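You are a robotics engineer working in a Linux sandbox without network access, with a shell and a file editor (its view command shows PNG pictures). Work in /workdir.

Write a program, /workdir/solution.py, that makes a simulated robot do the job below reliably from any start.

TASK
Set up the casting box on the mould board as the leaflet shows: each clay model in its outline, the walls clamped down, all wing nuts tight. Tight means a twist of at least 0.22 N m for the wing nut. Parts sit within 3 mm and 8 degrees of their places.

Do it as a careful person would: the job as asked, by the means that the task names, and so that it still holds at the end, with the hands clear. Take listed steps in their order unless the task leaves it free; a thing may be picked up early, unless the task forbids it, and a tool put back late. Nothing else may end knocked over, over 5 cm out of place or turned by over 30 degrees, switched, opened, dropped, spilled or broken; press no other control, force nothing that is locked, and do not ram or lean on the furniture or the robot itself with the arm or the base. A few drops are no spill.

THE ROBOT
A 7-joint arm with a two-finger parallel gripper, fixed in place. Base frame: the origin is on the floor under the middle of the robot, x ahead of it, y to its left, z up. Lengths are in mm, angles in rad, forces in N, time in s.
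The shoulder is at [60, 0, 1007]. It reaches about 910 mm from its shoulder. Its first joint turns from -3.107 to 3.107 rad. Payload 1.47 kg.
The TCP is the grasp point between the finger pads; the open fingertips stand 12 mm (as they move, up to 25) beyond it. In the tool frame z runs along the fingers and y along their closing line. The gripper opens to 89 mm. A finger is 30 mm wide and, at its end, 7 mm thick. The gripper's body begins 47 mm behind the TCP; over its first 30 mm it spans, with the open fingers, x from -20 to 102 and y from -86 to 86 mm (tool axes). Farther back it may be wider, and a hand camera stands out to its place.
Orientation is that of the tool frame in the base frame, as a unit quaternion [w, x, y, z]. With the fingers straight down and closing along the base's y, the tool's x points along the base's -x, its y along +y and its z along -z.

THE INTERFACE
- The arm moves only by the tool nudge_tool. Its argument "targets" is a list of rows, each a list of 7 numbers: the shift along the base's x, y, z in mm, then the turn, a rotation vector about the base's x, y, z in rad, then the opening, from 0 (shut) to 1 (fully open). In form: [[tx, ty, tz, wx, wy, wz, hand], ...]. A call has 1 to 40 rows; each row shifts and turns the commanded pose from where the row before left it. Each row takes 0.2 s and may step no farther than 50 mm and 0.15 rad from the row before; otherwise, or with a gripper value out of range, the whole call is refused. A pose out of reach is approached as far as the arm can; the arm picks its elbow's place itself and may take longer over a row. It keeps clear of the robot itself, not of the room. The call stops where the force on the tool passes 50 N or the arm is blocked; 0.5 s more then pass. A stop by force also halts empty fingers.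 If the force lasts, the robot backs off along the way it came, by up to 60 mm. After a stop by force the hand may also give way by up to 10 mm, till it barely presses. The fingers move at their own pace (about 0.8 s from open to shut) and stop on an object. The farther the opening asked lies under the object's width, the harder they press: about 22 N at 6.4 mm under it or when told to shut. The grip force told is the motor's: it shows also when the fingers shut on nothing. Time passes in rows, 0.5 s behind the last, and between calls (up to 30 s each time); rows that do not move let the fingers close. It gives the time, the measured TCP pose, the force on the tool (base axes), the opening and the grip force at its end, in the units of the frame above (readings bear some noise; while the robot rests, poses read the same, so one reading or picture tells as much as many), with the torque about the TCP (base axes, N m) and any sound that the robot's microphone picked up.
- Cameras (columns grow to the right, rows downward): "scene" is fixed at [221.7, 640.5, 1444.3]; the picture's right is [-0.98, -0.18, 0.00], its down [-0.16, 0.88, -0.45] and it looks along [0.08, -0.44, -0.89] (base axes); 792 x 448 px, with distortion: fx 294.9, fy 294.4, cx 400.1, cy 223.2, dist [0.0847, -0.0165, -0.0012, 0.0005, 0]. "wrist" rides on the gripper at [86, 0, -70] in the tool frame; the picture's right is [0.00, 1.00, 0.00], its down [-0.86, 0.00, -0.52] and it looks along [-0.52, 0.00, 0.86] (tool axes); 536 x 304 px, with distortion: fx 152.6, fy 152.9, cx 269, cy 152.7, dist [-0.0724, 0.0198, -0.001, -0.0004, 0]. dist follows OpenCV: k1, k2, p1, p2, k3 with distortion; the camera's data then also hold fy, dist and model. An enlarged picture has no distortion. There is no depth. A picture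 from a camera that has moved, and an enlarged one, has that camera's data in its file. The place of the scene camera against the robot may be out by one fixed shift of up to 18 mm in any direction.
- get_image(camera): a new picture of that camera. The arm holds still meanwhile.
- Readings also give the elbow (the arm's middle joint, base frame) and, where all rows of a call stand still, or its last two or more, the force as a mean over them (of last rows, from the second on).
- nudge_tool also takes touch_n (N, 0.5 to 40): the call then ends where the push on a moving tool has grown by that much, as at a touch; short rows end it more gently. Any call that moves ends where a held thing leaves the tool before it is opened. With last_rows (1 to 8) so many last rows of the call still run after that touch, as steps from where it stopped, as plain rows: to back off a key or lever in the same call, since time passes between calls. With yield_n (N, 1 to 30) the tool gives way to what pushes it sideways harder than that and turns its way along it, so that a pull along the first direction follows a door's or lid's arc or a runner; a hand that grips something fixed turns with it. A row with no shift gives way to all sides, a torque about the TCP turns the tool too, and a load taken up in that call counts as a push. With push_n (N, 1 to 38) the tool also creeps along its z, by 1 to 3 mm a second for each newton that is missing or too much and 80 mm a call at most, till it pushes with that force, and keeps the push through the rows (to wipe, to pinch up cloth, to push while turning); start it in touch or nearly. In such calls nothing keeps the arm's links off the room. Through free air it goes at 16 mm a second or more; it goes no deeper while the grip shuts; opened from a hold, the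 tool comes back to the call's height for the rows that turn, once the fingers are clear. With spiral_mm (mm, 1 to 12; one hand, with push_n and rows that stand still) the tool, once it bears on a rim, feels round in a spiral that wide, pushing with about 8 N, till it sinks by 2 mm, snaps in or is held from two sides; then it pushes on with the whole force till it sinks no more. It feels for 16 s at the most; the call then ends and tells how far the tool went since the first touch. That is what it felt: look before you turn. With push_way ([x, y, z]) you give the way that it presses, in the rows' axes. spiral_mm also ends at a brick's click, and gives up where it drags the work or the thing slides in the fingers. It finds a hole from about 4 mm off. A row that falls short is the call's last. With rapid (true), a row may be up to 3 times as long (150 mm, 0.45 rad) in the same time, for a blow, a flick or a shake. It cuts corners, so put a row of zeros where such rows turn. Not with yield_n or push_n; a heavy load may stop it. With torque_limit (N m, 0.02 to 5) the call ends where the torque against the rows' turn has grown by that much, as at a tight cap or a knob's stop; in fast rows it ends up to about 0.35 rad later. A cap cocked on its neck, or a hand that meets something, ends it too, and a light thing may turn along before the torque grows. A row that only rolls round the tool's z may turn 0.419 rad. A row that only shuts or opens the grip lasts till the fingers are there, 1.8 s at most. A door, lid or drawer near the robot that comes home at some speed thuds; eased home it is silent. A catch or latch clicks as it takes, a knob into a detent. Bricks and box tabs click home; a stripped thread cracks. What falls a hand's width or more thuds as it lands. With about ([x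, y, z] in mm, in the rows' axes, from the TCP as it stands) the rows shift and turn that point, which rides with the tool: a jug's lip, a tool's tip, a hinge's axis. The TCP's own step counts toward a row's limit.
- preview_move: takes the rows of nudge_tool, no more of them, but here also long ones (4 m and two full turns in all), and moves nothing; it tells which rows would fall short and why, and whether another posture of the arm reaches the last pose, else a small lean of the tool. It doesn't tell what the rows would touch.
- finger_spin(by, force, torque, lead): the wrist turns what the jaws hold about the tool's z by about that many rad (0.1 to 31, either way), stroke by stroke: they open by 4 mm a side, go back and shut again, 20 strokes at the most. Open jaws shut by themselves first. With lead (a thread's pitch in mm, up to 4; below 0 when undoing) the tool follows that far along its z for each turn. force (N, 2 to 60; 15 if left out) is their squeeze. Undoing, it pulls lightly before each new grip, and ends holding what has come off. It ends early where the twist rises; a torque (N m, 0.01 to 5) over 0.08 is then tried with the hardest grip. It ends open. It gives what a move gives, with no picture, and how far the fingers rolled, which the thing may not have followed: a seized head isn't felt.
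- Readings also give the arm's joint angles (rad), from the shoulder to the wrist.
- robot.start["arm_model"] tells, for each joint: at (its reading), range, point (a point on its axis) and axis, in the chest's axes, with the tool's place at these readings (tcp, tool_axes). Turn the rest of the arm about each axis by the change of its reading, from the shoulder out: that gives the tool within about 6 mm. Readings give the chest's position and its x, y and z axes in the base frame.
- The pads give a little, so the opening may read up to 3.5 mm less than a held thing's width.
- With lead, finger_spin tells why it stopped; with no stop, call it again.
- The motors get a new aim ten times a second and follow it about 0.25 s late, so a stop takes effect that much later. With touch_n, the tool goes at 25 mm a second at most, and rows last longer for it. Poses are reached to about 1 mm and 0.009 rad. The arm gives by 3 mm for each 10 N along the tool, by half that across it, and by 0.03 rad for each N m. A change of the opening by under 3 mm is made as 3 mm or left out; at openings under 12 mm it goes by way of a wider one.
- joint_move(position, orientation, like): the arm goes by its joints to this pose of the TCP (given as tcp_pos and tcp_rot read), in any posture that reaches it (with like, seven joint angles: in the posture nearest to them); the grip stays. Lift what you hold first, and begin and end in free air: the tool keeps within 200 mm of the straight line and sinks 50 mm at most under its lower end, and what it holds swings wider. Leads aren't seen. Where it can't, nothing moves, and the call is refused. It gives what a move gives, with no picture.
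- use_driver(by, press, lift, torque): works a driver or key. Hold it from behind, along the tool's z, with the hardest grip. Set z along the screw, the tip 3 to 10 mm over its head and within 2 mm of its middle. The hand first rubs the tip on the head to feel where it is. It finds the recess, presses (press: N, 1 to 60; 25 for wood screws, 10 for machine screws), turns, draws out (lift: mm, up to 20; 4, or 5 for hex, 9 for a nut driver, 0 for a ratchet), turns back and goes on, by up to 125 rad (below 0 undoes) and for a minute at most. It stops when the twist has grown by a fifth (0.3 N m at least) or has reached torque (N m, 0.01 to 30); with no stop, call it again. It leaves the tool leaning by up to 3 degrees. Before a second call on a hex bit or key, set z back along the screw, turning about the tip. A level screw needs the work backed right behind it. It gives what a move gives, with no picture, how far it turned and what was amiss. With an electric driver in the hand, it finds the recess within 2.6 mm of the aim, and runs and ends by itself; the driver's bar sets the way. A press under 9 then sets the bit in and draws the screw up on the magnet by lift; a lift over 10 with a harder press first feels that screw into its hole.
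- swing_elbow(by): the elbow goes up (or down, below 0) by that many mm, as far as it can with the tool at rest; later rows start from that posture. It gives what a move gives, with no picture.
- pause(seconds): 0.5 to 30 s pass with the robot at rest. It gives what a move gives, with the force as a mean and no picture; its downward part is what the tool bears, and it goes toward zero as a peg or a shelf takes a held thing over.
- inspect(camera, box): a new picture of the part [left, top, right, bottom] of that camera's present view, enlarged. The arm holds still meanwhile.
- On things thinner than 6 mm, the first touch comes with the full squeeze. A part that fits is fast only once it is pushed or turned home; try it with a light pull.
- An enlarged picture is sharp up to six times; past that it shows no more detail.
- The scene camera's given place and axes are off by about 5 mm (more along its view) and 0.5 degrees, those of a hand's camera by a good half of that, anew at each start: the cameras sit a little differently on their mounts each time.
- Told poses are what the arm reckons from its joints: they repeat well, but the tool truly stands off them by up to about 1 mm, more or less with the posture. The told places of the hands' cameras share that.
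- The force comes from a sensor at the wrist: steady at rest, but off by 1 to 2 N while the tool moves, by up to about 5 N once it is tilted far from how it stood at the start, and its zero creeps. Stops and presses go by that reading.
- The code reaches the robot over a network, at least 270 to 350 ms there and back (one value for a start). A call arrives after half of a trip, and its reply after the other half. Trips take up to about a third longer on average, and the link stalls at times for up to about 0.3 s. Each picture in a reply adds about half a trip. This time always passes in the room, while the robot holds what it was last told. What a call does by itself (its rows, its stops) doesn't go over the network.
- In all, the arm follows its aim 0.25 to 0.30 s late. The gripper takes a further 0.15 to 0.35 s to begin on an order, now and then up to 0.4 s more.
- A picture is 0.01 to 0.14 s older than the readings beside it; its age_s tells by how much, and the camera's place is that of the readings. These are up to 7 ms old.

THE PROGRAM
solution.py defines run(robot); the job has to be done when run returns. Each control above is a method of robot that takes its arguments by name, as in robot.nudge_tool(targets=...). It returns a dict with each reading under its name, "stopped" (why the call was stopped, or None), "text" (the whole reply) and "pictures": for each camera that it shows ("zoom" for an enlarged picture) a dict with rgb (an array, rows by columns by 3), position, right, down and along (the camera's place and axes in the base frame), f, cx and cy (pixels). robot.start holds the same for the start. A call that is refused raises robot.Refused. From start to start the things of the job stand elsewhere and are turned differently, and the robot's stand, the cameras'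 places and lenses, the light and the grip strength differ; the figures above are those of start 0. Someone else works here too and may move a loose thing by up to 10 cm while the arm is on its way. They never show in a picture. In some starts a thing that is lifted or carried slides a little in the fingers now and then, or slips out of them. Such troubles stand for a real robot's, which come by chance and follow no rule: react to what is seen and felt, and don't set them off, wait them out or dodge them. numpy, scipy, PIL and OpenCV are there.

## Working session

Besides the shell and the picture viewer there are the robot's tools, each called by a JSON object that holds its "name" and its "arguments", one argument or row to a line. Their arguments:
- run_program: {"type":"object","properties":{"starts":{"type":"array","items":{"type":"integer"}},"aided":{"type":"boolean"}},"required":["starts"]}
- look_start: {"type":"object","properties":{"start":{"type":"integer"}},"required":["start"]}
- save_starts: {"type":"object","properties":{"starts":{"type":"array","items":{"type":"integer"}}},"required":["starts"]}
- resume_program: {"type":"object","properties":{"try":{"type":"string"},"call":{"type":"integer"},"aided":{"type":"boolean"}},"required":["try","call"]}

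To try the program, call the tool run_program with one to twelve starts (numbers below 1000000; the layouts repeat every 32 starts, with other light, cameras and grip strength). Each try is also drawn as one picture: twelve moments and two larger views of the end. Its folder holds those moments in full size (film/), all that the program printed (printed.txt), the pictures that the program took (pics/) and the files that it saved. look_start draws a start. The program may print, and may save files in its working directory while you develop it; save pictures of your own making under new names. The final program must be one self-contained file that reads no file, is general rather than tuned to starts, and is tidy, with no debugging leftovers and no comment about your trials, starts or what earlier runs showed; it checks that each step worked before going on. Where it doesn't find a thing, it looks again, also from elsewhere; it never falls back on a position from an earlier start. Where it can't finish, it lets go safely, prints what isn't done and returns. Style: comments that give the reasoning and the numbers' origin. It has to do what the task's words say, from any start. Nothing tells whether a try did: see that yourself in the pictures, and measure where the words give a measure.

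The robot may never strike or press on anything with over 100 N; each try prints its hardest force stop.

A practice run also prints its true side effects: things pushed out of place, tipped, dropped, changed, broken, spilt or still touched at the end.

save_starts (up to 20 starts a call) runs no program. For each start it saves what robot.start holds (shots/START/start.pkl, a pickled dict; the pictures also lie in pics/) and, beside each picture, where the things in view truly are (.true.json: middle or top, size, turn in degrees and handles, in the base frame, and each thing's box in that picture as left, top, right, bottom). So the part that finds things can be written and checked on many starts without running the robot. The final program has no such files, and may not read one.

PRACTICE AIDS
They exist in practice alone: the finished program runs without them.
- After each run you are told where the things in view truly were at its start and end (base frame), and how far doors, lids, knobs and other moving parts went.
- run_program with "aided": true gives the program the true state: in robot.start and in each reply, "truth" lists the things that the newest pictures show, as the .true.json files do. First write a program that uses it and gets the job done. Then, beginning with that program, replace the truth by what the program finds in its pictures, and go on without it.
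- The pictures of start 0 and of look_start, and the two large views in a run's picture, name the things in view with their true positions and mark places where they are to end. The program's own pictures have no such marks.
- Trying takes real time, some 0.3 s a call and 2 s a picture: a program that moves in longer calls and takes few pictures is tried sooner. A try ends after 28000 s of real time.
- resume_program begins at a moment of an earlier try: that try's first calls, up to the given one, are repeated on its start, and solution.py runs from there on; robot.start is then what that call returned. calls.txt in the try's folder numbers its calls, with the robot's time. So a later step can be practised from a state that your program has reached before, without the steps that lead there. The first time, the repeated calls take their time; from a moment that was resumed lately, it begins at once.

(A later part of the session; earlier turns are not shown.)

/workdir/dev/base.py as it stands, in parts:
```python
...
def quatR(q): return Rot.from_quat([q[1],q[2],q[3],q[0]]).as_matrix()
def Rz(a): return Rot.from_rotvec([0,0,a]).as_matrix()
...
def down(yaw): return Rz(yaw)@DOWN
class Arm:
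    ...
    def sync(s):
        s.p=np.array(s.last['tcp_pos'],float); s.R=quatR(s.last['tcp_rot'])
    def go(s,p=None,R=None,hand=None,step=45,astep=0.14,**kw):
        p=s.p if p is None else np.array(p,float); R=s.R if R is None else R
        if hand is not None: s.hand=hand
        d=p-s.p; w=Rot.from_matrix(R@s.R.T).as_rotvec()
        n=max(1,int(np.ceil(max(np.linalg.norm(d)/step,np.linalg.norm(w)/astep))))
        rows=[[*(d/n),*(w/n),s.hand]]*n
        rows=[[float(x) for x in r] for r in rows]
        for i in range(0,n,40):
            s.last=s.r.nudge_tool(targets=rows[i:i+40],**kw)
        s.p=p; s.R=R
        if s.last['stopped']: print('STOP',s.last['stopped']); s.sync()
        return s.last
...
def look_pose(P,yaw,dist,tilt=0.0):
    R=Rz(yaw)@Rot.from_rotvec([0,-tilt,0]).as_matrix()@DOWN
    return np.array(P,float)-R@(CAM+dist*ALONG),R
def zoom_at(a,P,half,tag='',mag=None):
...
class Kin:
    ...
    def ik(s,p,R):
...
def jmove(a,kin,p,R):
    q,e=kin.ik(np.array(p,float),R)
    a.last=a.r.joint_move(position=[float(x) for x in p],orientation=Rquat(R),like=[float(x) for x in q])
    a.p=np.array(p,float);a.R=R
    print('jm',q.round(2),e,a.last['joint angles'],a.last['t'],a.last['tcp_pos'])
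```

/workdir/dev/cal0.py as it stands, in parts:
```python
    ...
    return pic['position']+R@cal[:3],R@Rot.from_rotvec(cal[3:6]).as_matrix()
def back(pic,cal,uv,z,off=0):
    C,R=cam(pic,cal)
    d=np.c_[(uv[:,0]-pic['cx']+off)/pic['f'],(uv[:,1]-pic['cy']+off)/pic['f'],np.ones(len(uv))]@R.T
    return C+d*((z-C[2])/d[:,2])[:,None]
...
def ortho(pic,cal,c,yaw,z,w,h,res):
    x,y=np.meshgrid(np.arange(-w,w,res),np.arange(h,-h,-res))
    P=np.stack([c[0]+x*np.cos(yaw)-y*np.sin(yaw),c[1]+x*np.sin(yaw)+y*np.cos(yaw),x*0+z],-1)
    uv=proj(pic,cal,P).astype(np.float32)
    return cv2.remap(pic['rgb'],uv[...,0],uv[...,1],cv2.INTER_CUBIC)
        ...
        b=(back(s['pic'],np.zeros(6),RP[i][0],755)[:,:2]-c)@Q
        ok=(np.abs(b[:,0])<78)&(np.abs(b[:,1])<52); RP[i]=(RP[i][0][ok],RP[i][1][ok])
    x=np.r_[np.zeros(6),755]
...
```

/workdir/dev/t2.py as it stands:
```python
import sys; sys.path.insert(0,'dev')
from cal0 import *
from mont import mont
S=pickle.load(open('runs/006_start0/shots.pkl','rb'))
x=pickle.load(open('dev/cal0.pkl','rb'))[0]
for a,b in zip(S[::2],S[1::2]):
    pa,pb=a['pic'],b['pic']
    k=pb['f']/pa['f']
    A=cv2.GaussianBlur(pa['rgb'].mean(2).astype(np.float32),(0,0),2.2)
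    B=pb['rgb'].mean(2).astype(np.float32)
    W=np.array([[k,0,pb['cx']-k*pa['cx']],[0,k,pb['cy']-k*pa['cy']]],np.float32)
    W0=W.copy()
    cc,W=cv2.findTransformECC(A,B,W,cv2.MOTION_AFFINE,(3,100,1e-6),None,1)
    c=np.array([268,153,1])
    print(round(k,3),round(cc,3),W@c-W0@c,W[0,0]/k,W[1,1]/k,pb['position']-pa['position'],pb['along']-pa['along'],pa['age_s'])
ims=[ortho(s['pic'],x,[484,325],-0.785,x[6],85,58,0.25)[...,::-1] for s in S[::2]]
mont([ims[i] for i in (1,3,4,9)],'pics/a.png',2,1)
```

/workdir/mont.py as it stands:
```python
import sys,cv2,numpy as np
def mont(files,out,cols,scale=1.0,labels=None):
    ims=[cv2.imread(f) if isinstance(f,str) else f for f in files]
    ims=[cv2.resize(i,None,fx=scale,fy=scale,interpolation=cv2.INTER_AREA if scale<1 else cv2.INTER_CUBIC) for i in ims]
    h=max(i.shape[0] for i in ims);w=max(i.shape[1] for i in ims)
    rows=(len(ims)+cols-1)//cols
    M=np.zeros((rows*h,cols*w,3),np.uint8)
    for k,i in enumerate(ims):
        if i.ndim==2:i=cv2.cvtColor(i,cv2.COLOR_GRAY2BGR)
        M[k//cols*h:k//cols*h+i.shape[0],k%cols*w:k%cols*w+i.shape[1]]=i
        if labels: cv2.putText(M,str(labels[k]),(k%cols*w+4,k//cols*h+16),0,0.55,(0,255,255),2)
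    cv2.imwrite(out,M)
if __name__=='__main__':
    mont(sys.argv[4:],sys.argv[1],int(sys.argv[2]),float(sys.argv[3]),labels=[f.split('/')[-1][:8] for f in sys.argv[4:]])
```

View /workdir/pics/a.png

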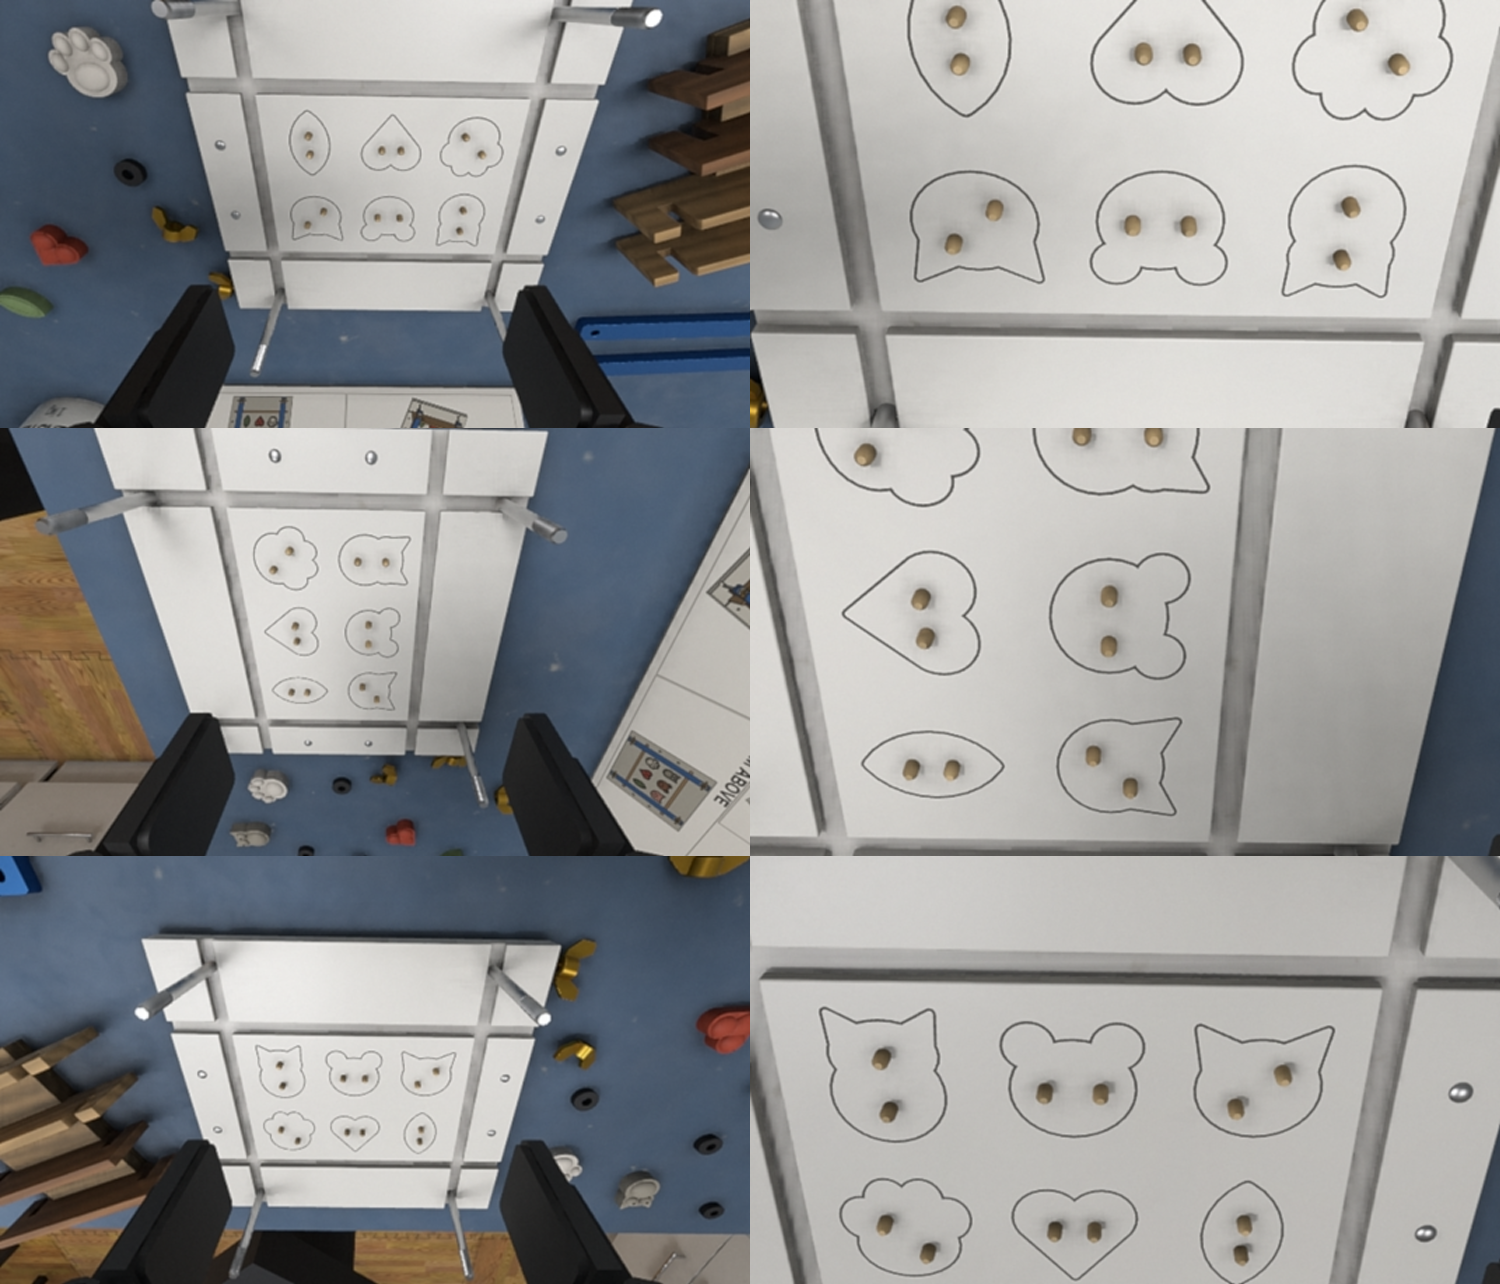

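```bash
cd /workdir; cp mont.py dev/; python3 dev/t2.py
```

```text
0.394 0.992 [-0.259 -0.239] 0.99997836 1.00008 [ 0.1  0.1 -0.1] [-0. -0.  0.] 0.021
0.393 0.993 [-0.118 -0.226] 1.0016445 0.9996277 [-0.1  0.  -0.2] [0. 0. 0.] 0.025
0.395 0.988 [-0.282 -0.273] 0.9999079 0.9993537 [-0.1  0.   0.1] [ 0.  0. -0.] 0.022
0.394 0.986 [-0.176 -0.282] 0.9994203 1.0008938 [-0.1  0.1  0.1] [ 0. -0.  0.] 0.026
0.393 0.99 [-0.237 -0.395] 1.0000167 1.0019125 [0.1 0.1 0. ] [-0.  0.  0.] 0.031
0.397 0.985 [-0.302 -0.385] 1.0010458 1.0011142 [-0.2  0.   0. ] [ 0. -0. -0.] 0.027
0.391 0.989 [-0.171 -0.016] 1.0000862 1.0001043 [0.2 0.  0. ] [-0. -0. -0.] 0.025
0.392 0.989 [-0.337 -0.422] 1.0019778 1.0014143 [-0.1  0.1 -0.2] [-0. -0.  0.] 0.024
0.393 0.988 [-0.24  -0.302] 1.0007117 1.000018 [0.1 0.1 0. ] [ 0. -0. -0.] 0.028
0.393 0.992 [-0.25  -0.279] 0.99999386 1.0014625 [0.  0.  0.1] [0. 0. 0.] 0.035
0.395 0.99 [-0.161 -0.293] 1.0012976 1.0005296 [ 0.  -0.1  0. ] [-0.  0.  0.] 0.054
```

```bash
cd /workdir; sed -i 's/def back(pic,cal,uv,z,off=0)/def back(pic,cal,uv,z,off=0.5)/; s/+\[pic\[.cx.\],pic\[.cy.\]\]/+[pic["cx"]-.5,pic["cy"]-.5]/' dev/cal0.py; python3 dev/cal0.py | tail -13; cat > dev/t2.py <<'E'
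from cal0 import *
from mont import mont
S=pickle.load(open('runs/006_start0/shots.pkl','rb'))
x,P,N=pickle.load(open('dev/cal0.pkl','rb'))
yaw=-0.785;c=np.array([484,325]);Q=np.array([[np.cos(yaw),-np.sin(yaw)],[np.sin(yaw),np.cos(yaw)]])
im=np.full((900,1300,3),255,np.uint8)
rng=np.random.default_rng(0)
for p in P:
    col=rng.integers(0,200,3).tolist()
    for b in (p-c)@Q: cv2.circle(im,(int(650+b[0]*8),int(450-b[1]*8)),1,col,-1)
big=np.median([ortho(s['pic'],x,[484,325],-0.785,x[6],130,145,0.33)[...,::-1] for s in S[1::2]],0).astype(np.uint8)
cv2.imwrite('pics/a.png',np.hstack([im,np.pad(big,((0,900-big.shape[0]),(0,0),(0,0)))]))
E
python3 dev/t2.py
```

```text
0.7 [2.087 0.083 3.584] [ 0.142  0.247 -0.235] 757.5375705320076 0.18767002923810988 13547
0.7 [2.093 0.082 3.59 ] [ 0.141  0.245 -0.228] 757.5409221537229 0.18397209625009597 13502
0 [-0.022 -0.026  0.006 -0.047]
1 [-0.018 -0.068  0.014  0.001]
2 [ 0.026  0.038  0.032 -0.024]
3 [ 0.306  0.074  0.024 -0.067]
4 [ 0.004 -0.048  0.005 -0.012]
5 [0.086 0.024 0.014 0.147]
6 [-0.175  0.057 -0.032  0.019]
7 [ 0.059 -0.092  0.006 -0.036]
8 [ 0.008  0.14  -0.013  0.017]
9 [-0.081 -0.017 -0.004  0.106]
10 [-0.108 -0.014 -0.027  0.032]
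```

View /workdir/pics/a.png

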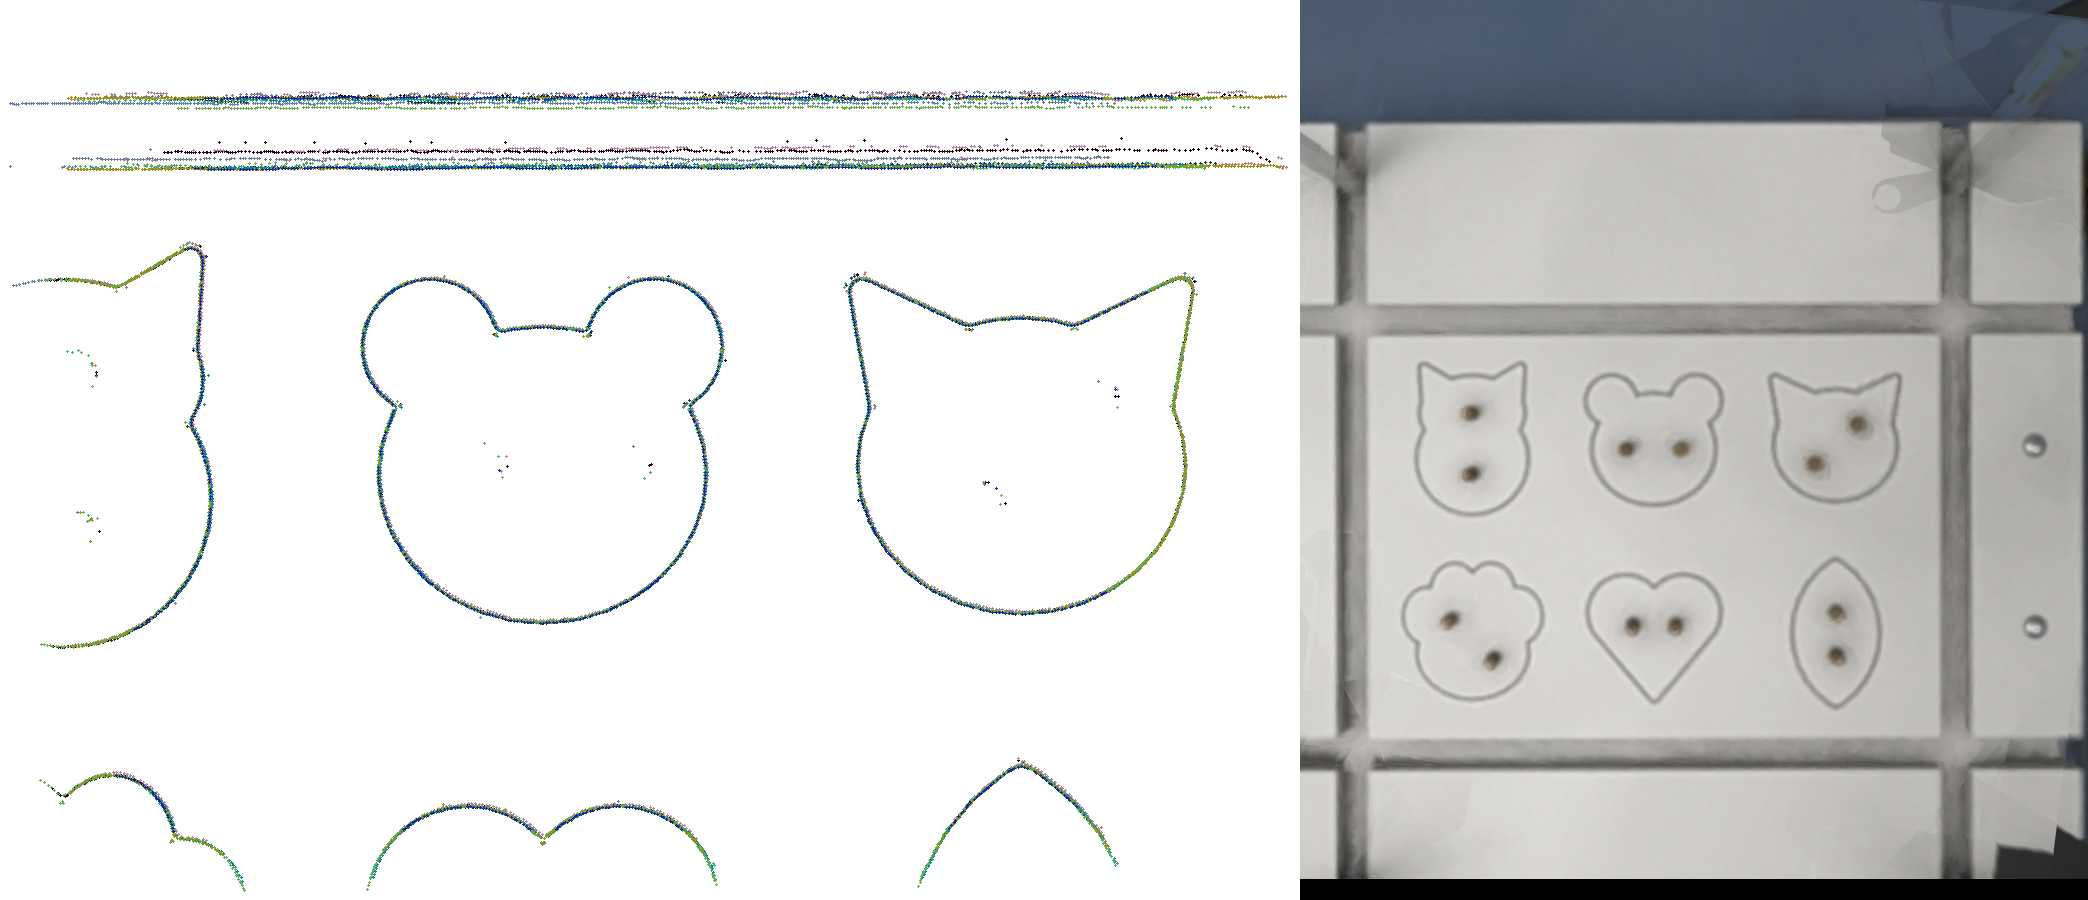

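```bash
cd /workdir; python3 - <<'E'
import numpy as np
yaw=-0.785;c=np.array([484,325]);Q=np.array([[np.cos(yaw),-np.sin(yaw)],[np.sin(yaw),np.cos(yaw)]])
print(c+Q@[-13.2,-31.9])
E
sed -i 's/c=np.array(\[484,325\])/c=np.array([452.1,311.8])/; s/<78)&(np.abs(b\[:,1\])<52)/<87)\&(np.abs(b[:,1])<60)/' dev/cal0.py; python3 dev/cal0.py | tail -12
cat > dev/t3.py <<'E'
from cal0 import *
x,P,N=pickle.load(open('dev/cal0.pkl','rb'))
P=np.vstack(P)
def ell(p,cx,cy,a,b):
    t=np.linspace(0,2*np.pi,200,endpoint=False)
    return poly(p,np.c_[cx+a*np.cos(t),cy+b*np.sin(t)])
def poly(p,V):
    V=np.asarray(V,float);A=V;B=np.roll(V,-1,0);E=B-A
    d=p[:,None]-A;t=np.clip((d*E).sum(2)/(E*E).sum(1),0,1)
    D=np.linalg.norm(d-t[...,None]*E,axis=2).min(1)
    cr=d[...,0]*E[:,1]-d[...,1]*E[:,0]
    ins=(cr>0).all(1)|(cr<0).all(1)
    return np.where(ins,-D,D)
def cir(p,cx,cy,r): return np.hypot(p[:,0]-cx,p[:,1]-cy)-r
t=np.linspace(-1,1,41)
SH={
'owl':((-60,30),lambda p,k:np.min([ell(p,0,k[0],k[1],k[2]),ell(p,0,k[3],k[4],k[5]),poly(p,[k[6:8],[k[8],11],[k[9],18]])],0),[-6,17,17,9,16,11,16,23,15,7]),
'bear':((0,30),lambda p,k:np.minimum(ell(p,0,k[0],k[1],k[2]),cir(p,*k[3:6])),[-3,19,17,14,13,7]),
'pig':((60,30),lambda p,k:np.minimum(ell(p,0,k[0],k[1],k[2]),poly(p,[k[3:5],[k[5],4],[k[6],13]])),[-2,19,17,20,20,17,6]),
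'paw':((-60,-30),lambda p,k:np.min([ell(p,0,k[0],k[1],k[2]),cir(p,*k[3:6]),cir(p,*k[6:9])],0),[-8,17,14,14,4,8,6,13,7]),
'heart':((0,-30),lambda p,k:np.minimum(cir(p,*k[0:3]),poly(p,[[0,k[3]],[k[4],0],[-k[4],0]])),[9.5,6,11.5,-23,19]),
'leaf':((60,-30),lambda p,k:poly(p,np.r_[np.c_[k[0]*np.cos(t*np.pi/2).clip(0)**k[3],k[1]+k[2]*t][:-1],np.c_[-k[0]*np.cos(t*np.pi/2).clip(0)**k[3],k[1]-k[2]*t][:-1]]),[13,-2,23,0.8])}
def split(v):
    Q=np.array([[np.cos(v[2]),-np.sin(v[2])],[np.sin(v[2]),np.cos(v[2])]]);return (P-v[:2])@Q*v[3]
v=np.array([452.1,311.8,-0.785,1])
B=split(v);idx={n:np.nonzero((np.abs(B-s[0])<29).all(1))[0][::3] for n,s in SH.items()}
K={n:np.array(s[2],float) for n,s in SH.items()}
def r1(n,B,k):
    p=B[idx[n]]-SH[n][0];p[:,0]=np.abs(p[:,0]);return SH[n][1](p,k)-1.5
for it in range(3):
    B=split(v)
    for n in SH:
        o=least_squares(lambda k:r1(n,B,k),K[n],loss='cauchy',f_scale=[1,.3,.15][it]);K[n]=o.x
        if it==2:print(n,o.x.round(2),np.median(np.abs(o.fun)).round(3),np.percentile(np.abs(o.fun),90).round(2))
    o=least_squares(lambda v:np.concatenate([r1(n,split(v),K[n]) for n in SH]),v,loss='cauchy',f_scale=.2,x_scale=[1,1,.01,.01]);v=o.x;print(v,np.degrees(v[2]))
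E
python3 dev/t3.py
```

```text
[452.11475157 311.7644066 ]
0.7 [ 2.118 -0.015  3.671] [ 0.114  0.239 -0.345] 757.6447211250716 0.13917231954613798 14108
0 [-0.002 -0.014 -0.009  0.062]
1 [-0.062 -0.07   0.005 -0.044]
2 [ 0.008  0.017  0.02  -0.033]
3 [ 0.347  0.092  0.03  -0.136]
4 [-0.026 -0.08   0.015 -0.027]
5 [ 0.028 -0.008  0.021  0.097]
6 [-0.142  0.031 -0.001  0.029]
7 [ 0.056 -0.086  0.002 -0.1  ]
8 [ 0.006  0.126 -0.018  0.009]
9 [-0.117 -0.034  0.001  0.108]
10 [-0.108 -0.026 -0.029 -0.028]
[452.024 311.87   -0.783   1.001] -44.87496336545277
[452.028 311.861  -0.782   1.002] -44.82142241657461
owl [-4.23 16.99 16.99 10.74 15.99 11.03 16.   25.74 15.14  2.3 ] 0.063 0.18
bear [-1.16 18.96 16.99 13.99 14.82  7.01] 0.053 0.15
pig [-0.09 18.97 16.98 20.   21.87 16.92  0.61] 0.063 0.17
paw [-8.28 17.05 14.   13.21  3.75  8.5   6.01 13.63  6.05] 0.077 0.24
heart [  9.5    4.84  10.99 -23.27  19.69] 0.068 0.18
leaf [13.06 -2.05 22.78  0.68] 0.1 0.23
[452.038 311.855  -0.782   1.002] -44.789287212294525
```

```bash
cd /workdir; python3 - <<'E'
s=open('dev/base.py').read()
s=s.replace("rows=[[float(x) for x in r] for r in rows]","rows=[[float(x) for x in r] for r in rows]+[[0,0,0,0,0,0,s.hand]]*2")
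s+='''
def goto(a,p,R):
    # turn by way of the wrist's middle, never across its limit
    az=np.arctan2(p[1],p[0]-60); yaw=np.arctan2(-R[1,0],-R[0,0])
    j=(az-yaw)%(2*np.pi)-np.pi; j0=a.last['joint angles'][6]
    if abs(j-j0)>2.5:
        a.go((a.p+p)/2,down(np.arctan2((a.p+p)[1]/2,(a.p+p)[0]/2-60)-np.pi-(j+j0)/2))
    r=a.go(p,R)
    e=np.linalg.norm(np.array(r['tcp_pos'])-p),np.linalg.norm(Rot.from_matrix(quatR(r['tcp_rot'])@R.T).as_rotvec())
    if e[0]>2 or e[1]>.02: print('SHORT',e,r['joint angles']); a.sync()
    return r
'''
open('dev/base.py','w').write(s)
E
cat > dev/e1.py <<'E'
def run(robot):
    a=Arm(robot); kin=Kin(robot.start)
    B=np.array([452,312,757.]); Q=Rz(-0.782)
    az=np.arctan2(B[1],B[0]-60)
    jmove(a,kin,*look_pose(B,az-np.pi+1.57,330))
    def views(P,tag,half,vs):
        P=np.array(P,float); az=np.arctan2(P[1],P[0]-60)
        for dy,dist,tilt in vs:
            goto(a,*look_pose(P,az-np.pi+dy,dist,tilt)); zoom_at(a,P,half,tag)
    V=[(1.5,200,0),(-1.0,200,-0.5),(-2.4,200,0)]
    for i,(n,P) in enumerate(dict(paw=[540,106,748],owl=[584,12,749],pig=[723,-30,748],bear=[745,-110,749],heart=[720,152,748],leaf=[812,155,748],washer=[663,25,744]).items()):
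        views(P,n,30,V if i%2==0 else V[::-1])
    V=[(2.4,230,0),(1.0,230,-0.5),(-0.8,230,0),(-2.4,230,0.3)]
    for i,P in enumerate(([730,63,748],[619,214,748],[744,287,748])):
        views(P,'nut%d'%i,30,V if i%2==1 else V[::-1])
    views(B+Q@[100,-120,50],'stud',55,[(-2.4,260,0.3),(-1.2,260,0.3),(0,250,0),(1.5,260,0.3)])
    views(B+Q@[100,-120,85],'studtop',20,[(1.5,200,0.4),(-0.5,200,0.4)])
    W=Rz(np.radians(-22))
    views(np.array([234,549,780])+W@[100,0,0],'long',45,[(-2.4,240,0.2),(-0.3,240,0.3),(1.2,240,0)])
    views(np.array([183,421,770])+W@[70,0,0],'short',45,[(2.4,240,0.3),(-2.5,240,0.3)])
    views([209,485,770],'rack',130,[(-2.4,330,0),(0,330,0),(1.5,330,0)])
    W=Rz(np.radians(-42))
    views(np.array([328,671,746])+W@[120,0,0],'bar',30,[(2.2,220,0),(-1.5,220,0)])
    views([328,671,746],'barall',110,[(-2.6,300,0)])
    goto(a,*look_pose([600,0,740],-np.pi+1.57,300))
    for h in (1,.6,.45,.25,.1,0):
        a.go(hand=h); r=a.go(hand=h); print(h,r['finger_gap'],r['grip_force'])
        zoom_at(a,a.p,50,'fingers')
    pickle.dump(a.shots,open('shots.pkl','wb'))
E
cat dev/base.py dev/e1.py > solution.py
```

```text
(no output)
```

{"name": "run_program", "arguments": {
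  "starts": [0]
}}

```text
start 0: the program ran to its end; ended at 254 s after 132 calls; force stops 0; side effects: none; picture: runs/007_start0/film.png
truly, at the start (base frame, mm): owl model middle [584.0, 12.0, 749.0], turned 142.0 degrees; bear model middle [745.0, -110.0, 749.0], turned -47.0 degrees; pig model middle [723.0, -30.0, 748.0], turned -159.0 degrees; paw model middle [540.0, 106.0, 748.0], turned 149.0 degrees; heart model middle [720.0, 152.0, 748.0], turned 90.0 degrees; leaf model middle [812.0, 155.0, 748.0], turned 11.0 degrees; long mould wall middle [217.0, 506.0, 772.0], turned -22.0 degrees; short mould wall middle [183.0, 421.0, 772.0], turned -22.0 degrees; clamp bar middle [394.0, 695.0, 746.0], turned -40.0 degrees; long mould wall middle [234.0, 549.0, 772.0], turned -22.0 degrees; short mould wall middle [200.0, 464.0, 772.0], turned -22.0 degrees; clamp bar middle [328.0, 671.0, 746.0], turned -42.0 degrees; thick washer middle [601.0, 162.0, 744.0], turned -74.0 degrees; thick washer middle [631.0, -85.0, 744.0], turned 66.0 degrees; thick washer middle [663.0, 25.0, 744.0], turned -113.0 degrees; thick washer middle [816.0, 2.0, 744.0], turned -112.0 degrees
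truly, at the end (base frame, mm): owl model middle [584.0, 12.0, 749.0], turned 142.0 degrees; bear model middle [745.0, -110.0, 749.0], turned -47.0 degrees; pig model middle [723.0, -30.0, 748.0], turned -159.0 degrees; paw model middle [540.0, 106.0, 748.0], turned 149.0 degrees; heart model middle [720.0, 152.0, 748.0], turned 90.0 degrees; leaf model middle [812.0, 155.0, 748.0], turned 11.0 degrees; long mould wall middle [217.0, 506.0, 772.0], turned -22.0 degrees; short mould wall middle [183.0, 421.0, 772.0], turned -22.0 degrees; clamp bar middle [394.0, 695.0, 746.0], turned -40.0 degrees; long mould wall middle [234.0, 549.0, 772.0], turned -22.0 degrees; short mould wall middle [200.0, 464.0, 772.0], turned -22.0 degrees; clamp bar middle [328.0, 671.0, 746.0], turned -42.0 degrees; thick washer middle [601.0, 162.0, 744.0], turned -74.0 degrees; thick washer middle [631.0, -85.0, 744.0], turned 66.0 degrees; thick washer middle [663.0, 25.0, 744.0], turned -113.0 degrees; thick washer middle [816.0, 2.0, 744.0], turned -112.0 degrees
 536, 3)
nut0 [223, 128, 312, 178] 911.6 277.1 151.0 (306, 536, 3)
nut0 [224, 127, 313, 178] 909.8 270.9 154.1 (306, 536, 3)
nut1 [224, 127, 313, 178] 909.8 270.9 154.1 (306, 536, 3)
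nut1 [224, 128, 314, 178] 901.2 267.9 151.0 (306, 536, 3)
nut1 [224, 127, 313, 177] 911.6 270.9 157.1 (306, 536, 3)
nut1 [224, 127, 313, 177] 911.6 270.9 157.1 (306, 536, 3)
nut2 [224, 127, 313, 178] 909.8 270.9 154.1 (306, 536, 3)
SHORT (np.float64(37.39936078205955), np.float64(0.7575802958521264)) [0.349, 1.257, -0.243, 0.37, 0.374, 1.482, 1.4]
nut2 [220, 119, 309, 170] 909.8 295.2 202.0 (306, 536, 3)
nut2 [224, 127, 313, 178] 909.8 270.9 154.1 (306, 536, 3)
SHORT (np.float64(16.952738779763706), np.float64(0.5265244940862431)) [0.276, 1.185, 0.269, 0.485, -0.065, 1.463, -1.922]
nut2 [230, 128, 319, 179] 909.8 234.5 147.9 (306, 536, 3)
stud [211, 120, 325, 184] 708.2 272.4 156.2 (306, 536, 3)
stud [211, 120, 325, 185] 708.2 272.4 153.8 (306, 536, 3)
stud [210, 119, 328, 186] 683.4 267.9 153.8 (306, 536, 3)
stud [212, 121, 325, 185] 714.5 270.1 151.4 (306, 536, 3)
SHORT (np.float64(2.0196790907323883), np.float64(0.009304415513818139)) [0.677, -0.03, 0.033, 2.194, -0.403, 1.159, -0.981]
studtop [224, 127, 313, 177] 911.6 270.9 157.1 (306, 536, 3)
studtop [223, 127, 313, 177] 901.2 274.0 157.1 (306, 536, 3)
long [218, 124, 319, 181] 801.4 270.6 153.9 (306, 536, 3)
SHORT (np.float64(11.20863334734099), np.float64(0.13127522503722716)) [0.986, 1.192, 0.157, 0.349, -0.035, 1.874, 0.4]
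long [220, 119, 324, 178] 778.0 252.2 174.4 (306, 536, 3)
long [219, 123, 320, 180] 801.4 265.2 159.3 (306, 536, 3)
short [218, 123, 319, 180] 801.4 270.6 159.1 (306, 536, 3)
short [218, 124, 318, 180] 809.6 273.3 156.7 (306, 536, 3)
rack [163, 92, 374, 212] 371.7 268.9 154.5 (306, 536, 3)
rack [163, 92, 375, 212] 369.9 267.6 154.4 (306, 536, 3)
rack [163, 93, 374, 213] 371.7 268.9 151.8 (306, 536, 3)
bar [224, 128, 314, 179] 901.2 267.9 148.3 (306, 536, 3)
bar [224, 127, 313, 177] 911.6 270.9 157.1 (306, 536, 3)
barall [170, 97, 367, 208] 400.1 269.0 153.3 (306, 536, 3)
1 88.7 0.0
fingers [142, 134, 398, 279] 298.2 265.4 39.7 (306, 536, 3)
0.6 52.8 0.0
fingers [142, 134, 398, 279] 298.2 265.4 39.7 (306, 536, 3)
0.45 40.1 0.0
fingers [142, 134, 398, 279] 298.2 265.4 39.7 (306, 536, 3)
0.25 22.0 0.1
fingers [142, 134, 398, 279] 298.2 265.4 39.7 (306, 536, 3)
0.1 8.0 0.1
fingers [142, 134, 398, 279] 298.2 265.4 39.7 (306, 536, 3)
0 0.0 17.8
fingers [142, 134, 398, 279] 298.2 265.4 39.7 (306, 536, 3)
```

```bash
cd /workdir; grep  'SHORT\|STOP\|^[01]' runs/007_start0/printed.txt; python3 -c "
from mont import *
import glob,pickle
S=pickle.load(open('runs/007_start0/shots.pkl','rb'))
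mont([s['pic']['rgb'][:,115:420,::-1] for s in S[:21]],'pics/a.png',6,0.9)
mont([s['pic']['rgb'][:,:,::-1] for s in S[33:51]],'pics/b.png',4,0.85,labels=[str(33+i)+s['tag'] for i,s in enumerate(S[33:51])])
"
```

```text
SHORT (np.float64(38.525313907035745), np.float64(0.012734141399340345)) [0.309, 1.312, -0.681, 0.351, 0.648, 1.552, 2.276]
SHORT (np.float64(43.25725357775752), np.float64(1.3332589004502926)) [0.337, 1.307, -0.691, 0.375, 0.611, 1.529, 2.169]
SHORT (np.float64(43.84754272095814), np.float64(2.766709606338933)) [0.293, 1.253, -0.356, 0.44, 0.314, 1.436, 1.211]
SHORT (np.float64(2.0055322578802843), np.float64(0.0042244994417532985)) [0.241, 0.981, -0.4, 0.873, 0.339, 1.344, 0.635]
SHORT (np.float64(37.39936078205955), np.float64(0.7575802958521264)) [0.349, 1.257, -0.243, 0.37, 0.374, 1.482, 1.4]
SHORT (np.float64(16.952738779763706), np.float64(0.5265244940862431)) [0.276, 1.185, 0.269, 0.485, -0.065, 1.463, -1.922]
SHORT (np.float64(2.0196790907323883), np.float64(0.009304415513818139)) [0.677, -0.03, 0.033, 2.194, -0.403, 1.159, -0.981]
SHORT (np.float64(11.20863334734099), np.float64(0.13127522503722716)) [0.986, 1.192, 0.157, 0.349, -0.035, 1.874, 0.4]
1 88.7 0.0
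0.6 52.8 0.0
0.45 40.1 0.0
0.25 22.0 0.1
0.1 8.0 0.1
0 0.0 17.8
```

View /workdir/pics/a.png

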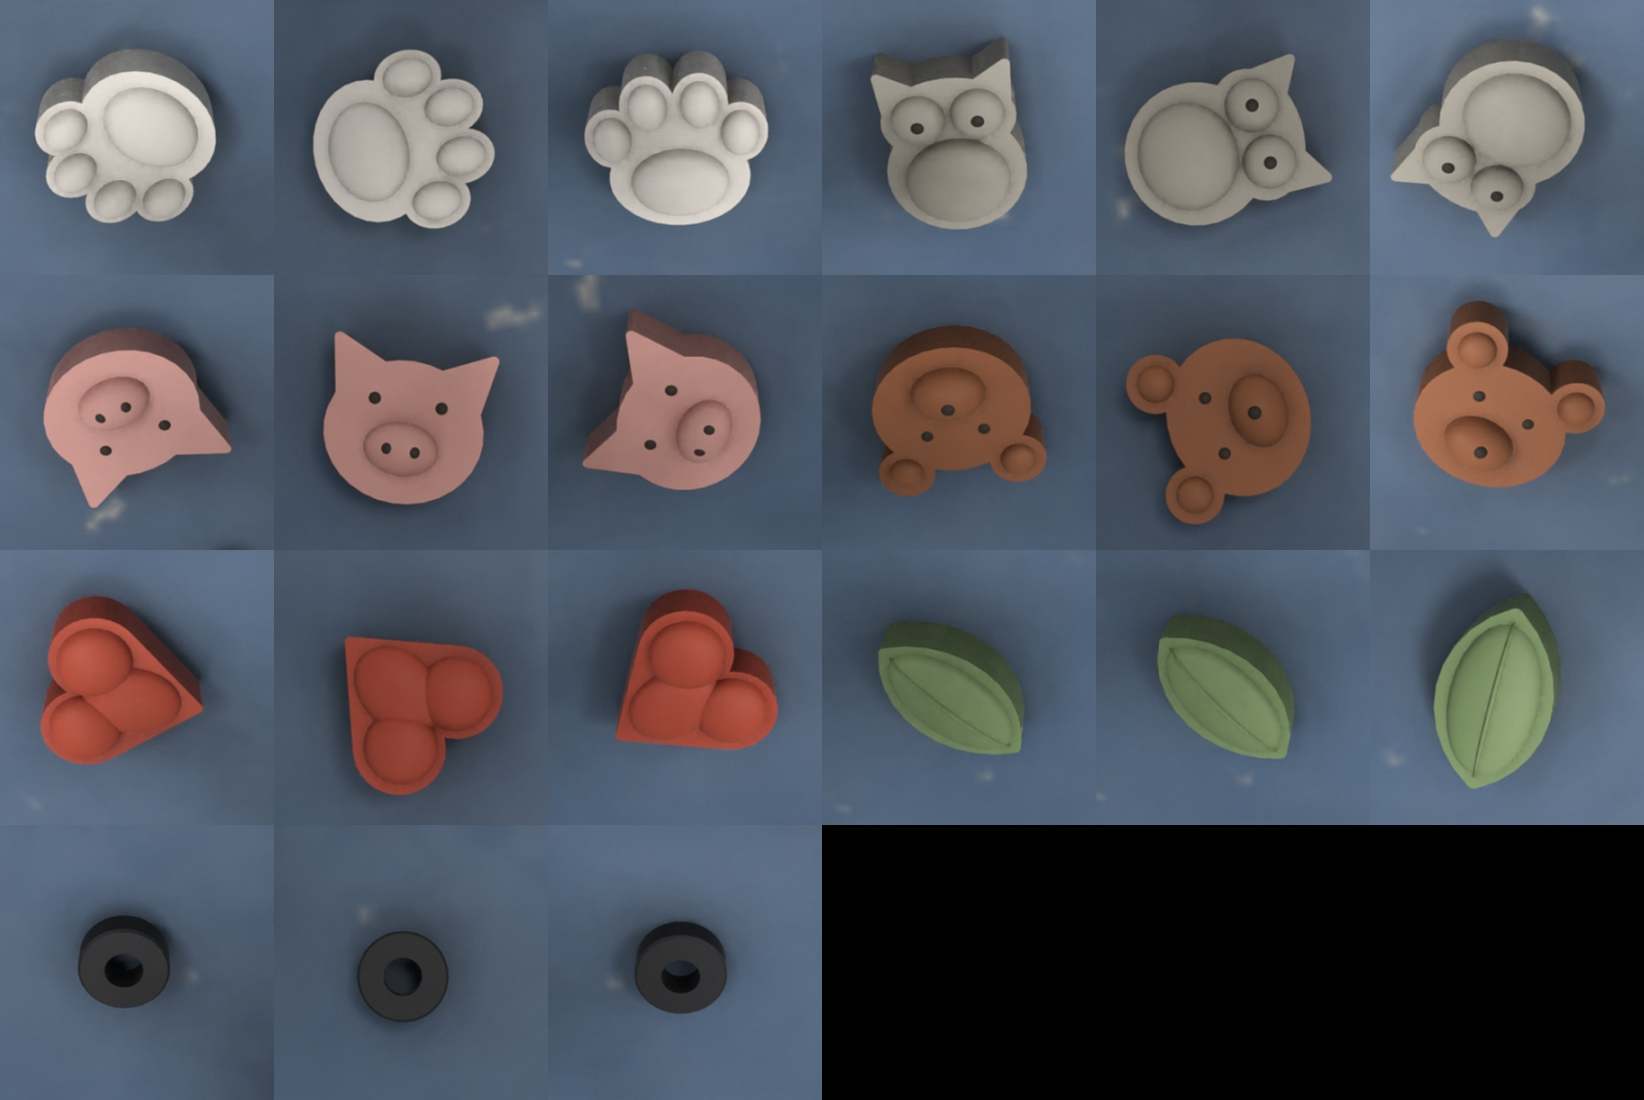

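View /workdir/pics/b.png

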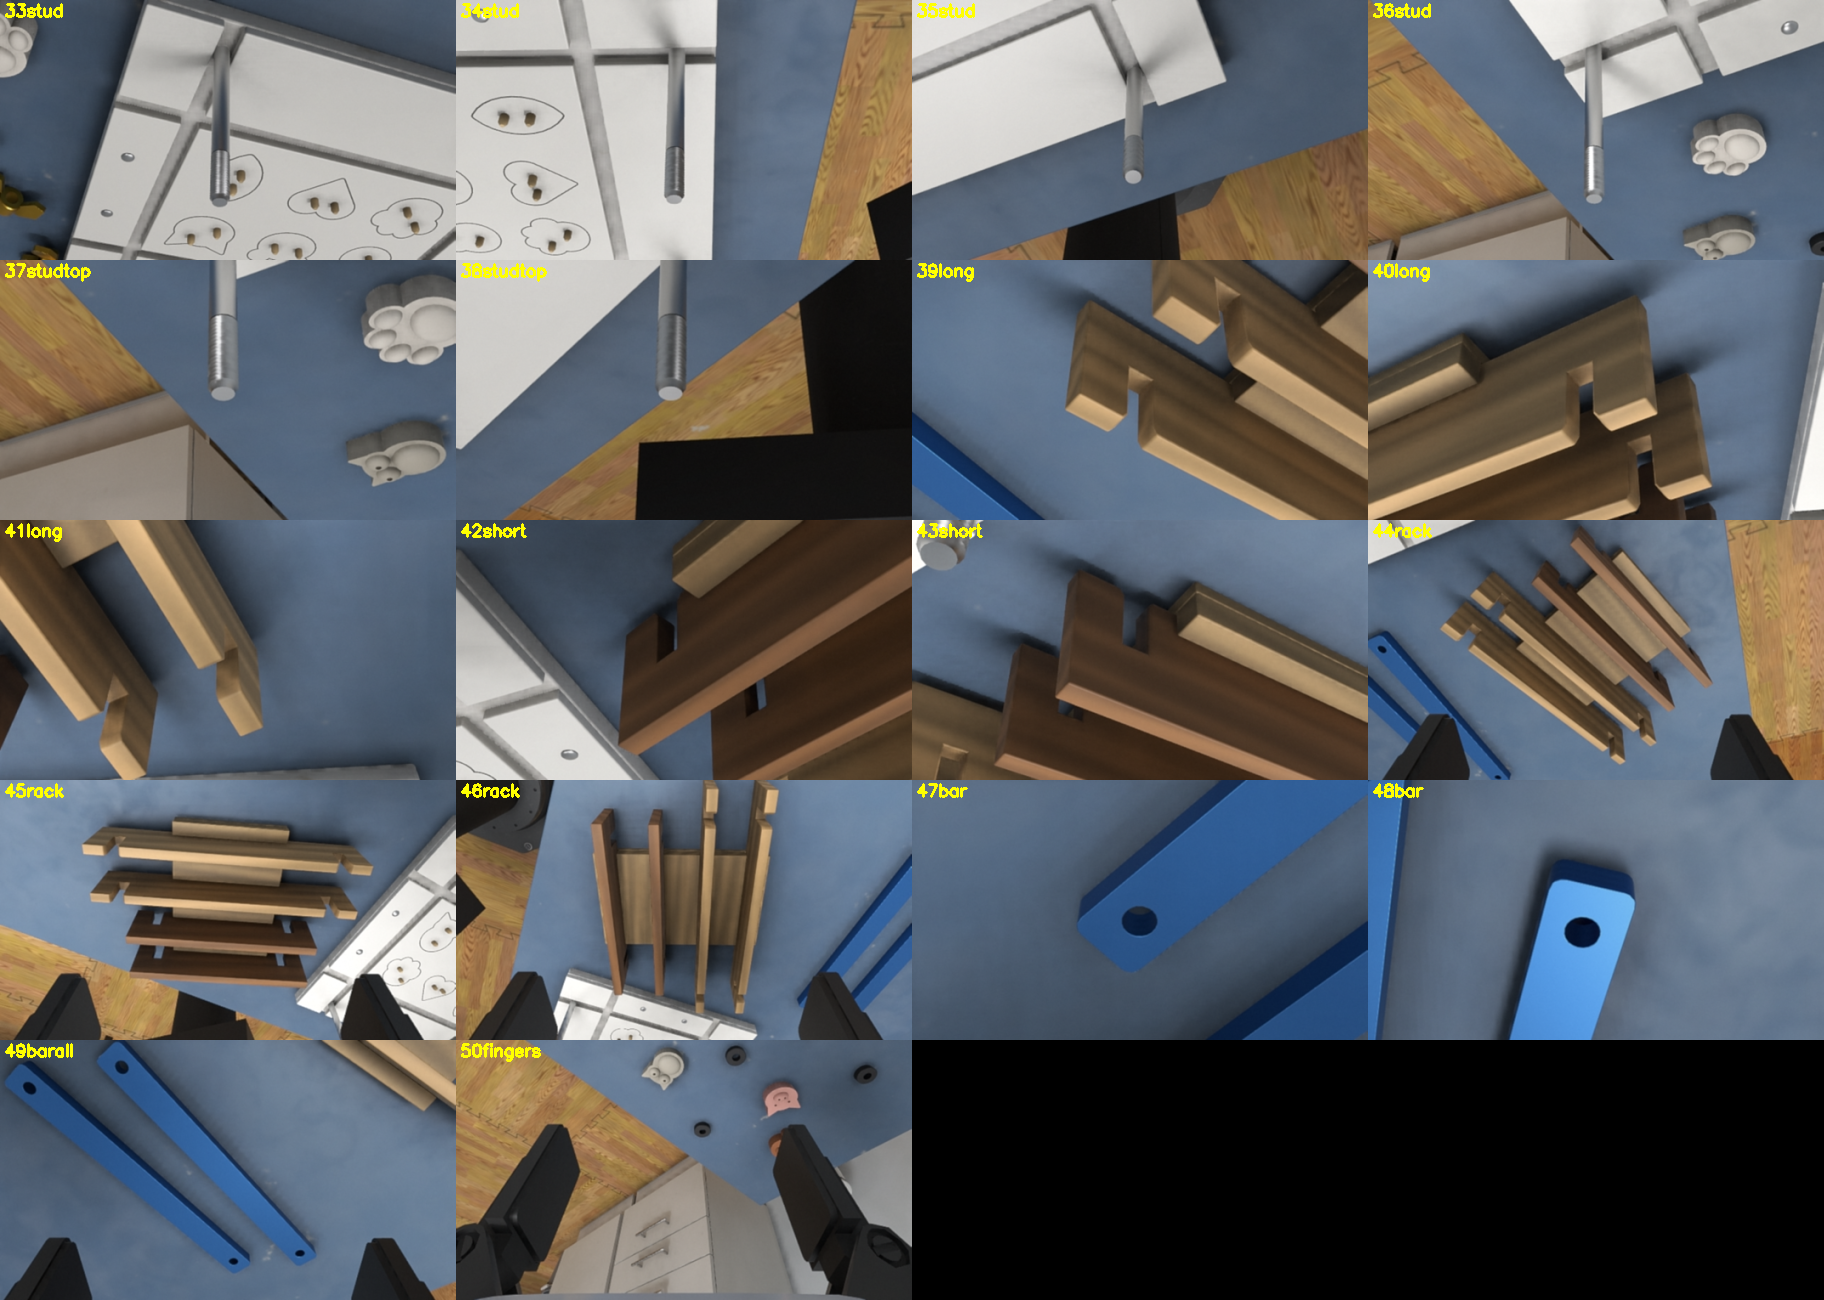

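```bash
cd /workdir; cat > dev/t4.py <<'E'
import pickle,json,numpy as np
from base import *
np.set_printoptions(precision=2,suppress=True,linewidth=200)
st=pickle.load(open('shots/0/start.pkl','rb'));kin=Kin(st)
for z in (755,800,850,900,1000):
  out=[]
  for tilt in (0,10,20,30,40,50):
    rm=0
    for r in range(600,930,5):
        R=Rot.from_rotvec([0,-np.radians(tilt),0]).as_matrix()@down(np.pi)
        q,e=kin.ik(np.array([60+r,0,z]),R)
        if e<1e-3 and q[3]>0.55: rm=r
    out.append(rm)
  print(z,out)
for r in (130,160,200,250,300): print(r,kin.ik(np.array([60+r,0,755]),down(np.pi)),kin.ik(np.array([60+r,0,900]),down(np.pi)))
for s in range(20):
    T={}
    for c in ('scene','wrist'):
        for t in json.load(open(f'shots/{s}/pics/000_{c}.true.json'))['things']:
            T[(t['name'],tuple(t['centre']))]=t
    o=[]
    for t in T.values():
        x,y,_=t['centre'];r=np.hypot(x-60,y);az=np.degrees(np.arctan2(y,x-60))
        if r>690 or r<260:o.append(f"{t['name'].split()[1 if 'ick' in t['name'] or 'clamp' in t['name'] else 0]}:{r:.0f}"+(f"({(t['yaw']-az+90)%180-90:.0f})" if 'bar' in t['name'] else ''))
    print(s,*o)
E
python3 dev/t4.py
```

```text
755 [720, 760, 800, 830, 850, 865]
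800 [720, 760, 800, 835, 860, 875]
850 [715, 760, 800, 835, 860, 880]
900 [705, 750, 795, 830, 860, 880]
1000 [675, 725, 770, 810, 845, 875]
130 (array([-0.  , -1.84,  0.  ,  3.57,  0.  ,  1.41, -0.  ]), np.float64(2.9630923043426394e-05)) (array([-0.  , -1.52,  0.  ,  3.1 ,  0.  ,  1.55, -0.  ]), np.float64(3.0803158536396146e-08))
160 (array([-0.  , -0.7 ,  0.  ,  3.34,  0.  ,  0.5 , -0.  ]), np.float64(5.877703361831107e-06)) (array([-0.  , -1.29,  0.  ,  3.06,  0.  ,  1.37, -0.  ]), np.float64(1.0454348512757078e-07))
200 (array([-0.  , -0.4 ,  0.  ,  3.19,  0.  ,  0.35, -0.  ]), np.float64(5.324262031782314e-06)) (array([-0.  , -1.02,  0.  ,  2.98,  0.  ,  1.18, -0.  ]), np.float64(5.579958763187814e-08))
250 (array([-0.  , -0.19,  0.  ,  3.02,  0.  ,  0.31, -0.  ]), np.float64(2.0336983754596575e-06)) (array([-0.  , -0.74,  0.  ,  2.86,  0.  ,  1.02, -0.  ]), np.float64(3.363687742398753e-05))
300 (array([-0.  , -0.04,  0.  ,  2.86,  0.  ,  0.32, -0.  ]), np.float64(4.900824108679601e-06)) (array([-0.  , -0.51,  0.  ,  2.72,  0.  ,  0.93, -0.  ]), np.float64(7.300300827617165e-06))
0 bear:694 leaf:768 bar:771(76) bar:723(70) washer:756
1 heart:718
2 pig:705 heart:746 bar:764(-20) bar:722(85) washer:727
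3 pig:796 leaf:822 bar:704(63)
4 leaf:197
5 bar:705(73)
6 owl:701 bar:721(65) bar:783(61)
7 owl:697 bar:705(69) washer:720 washer:764
8 leaf:699 bar:830(41) washer:717
9
10 bar:737(19) washer:225
11 owl:708 bar:735(58) bar:763(63) washer:704 washer:739
12 leaf:781 bar:762(55)
13 bar:695(61) washer:756
14 paw:824 heart:791 bar:761(81) bar:707(52) washer:730
15 washer:736
16 paw:710 bar:700(61) washer:769
17 pig:808 leaf:697
18 leaf:198 bar:777(-51)
19 bear:697 washer:759
```

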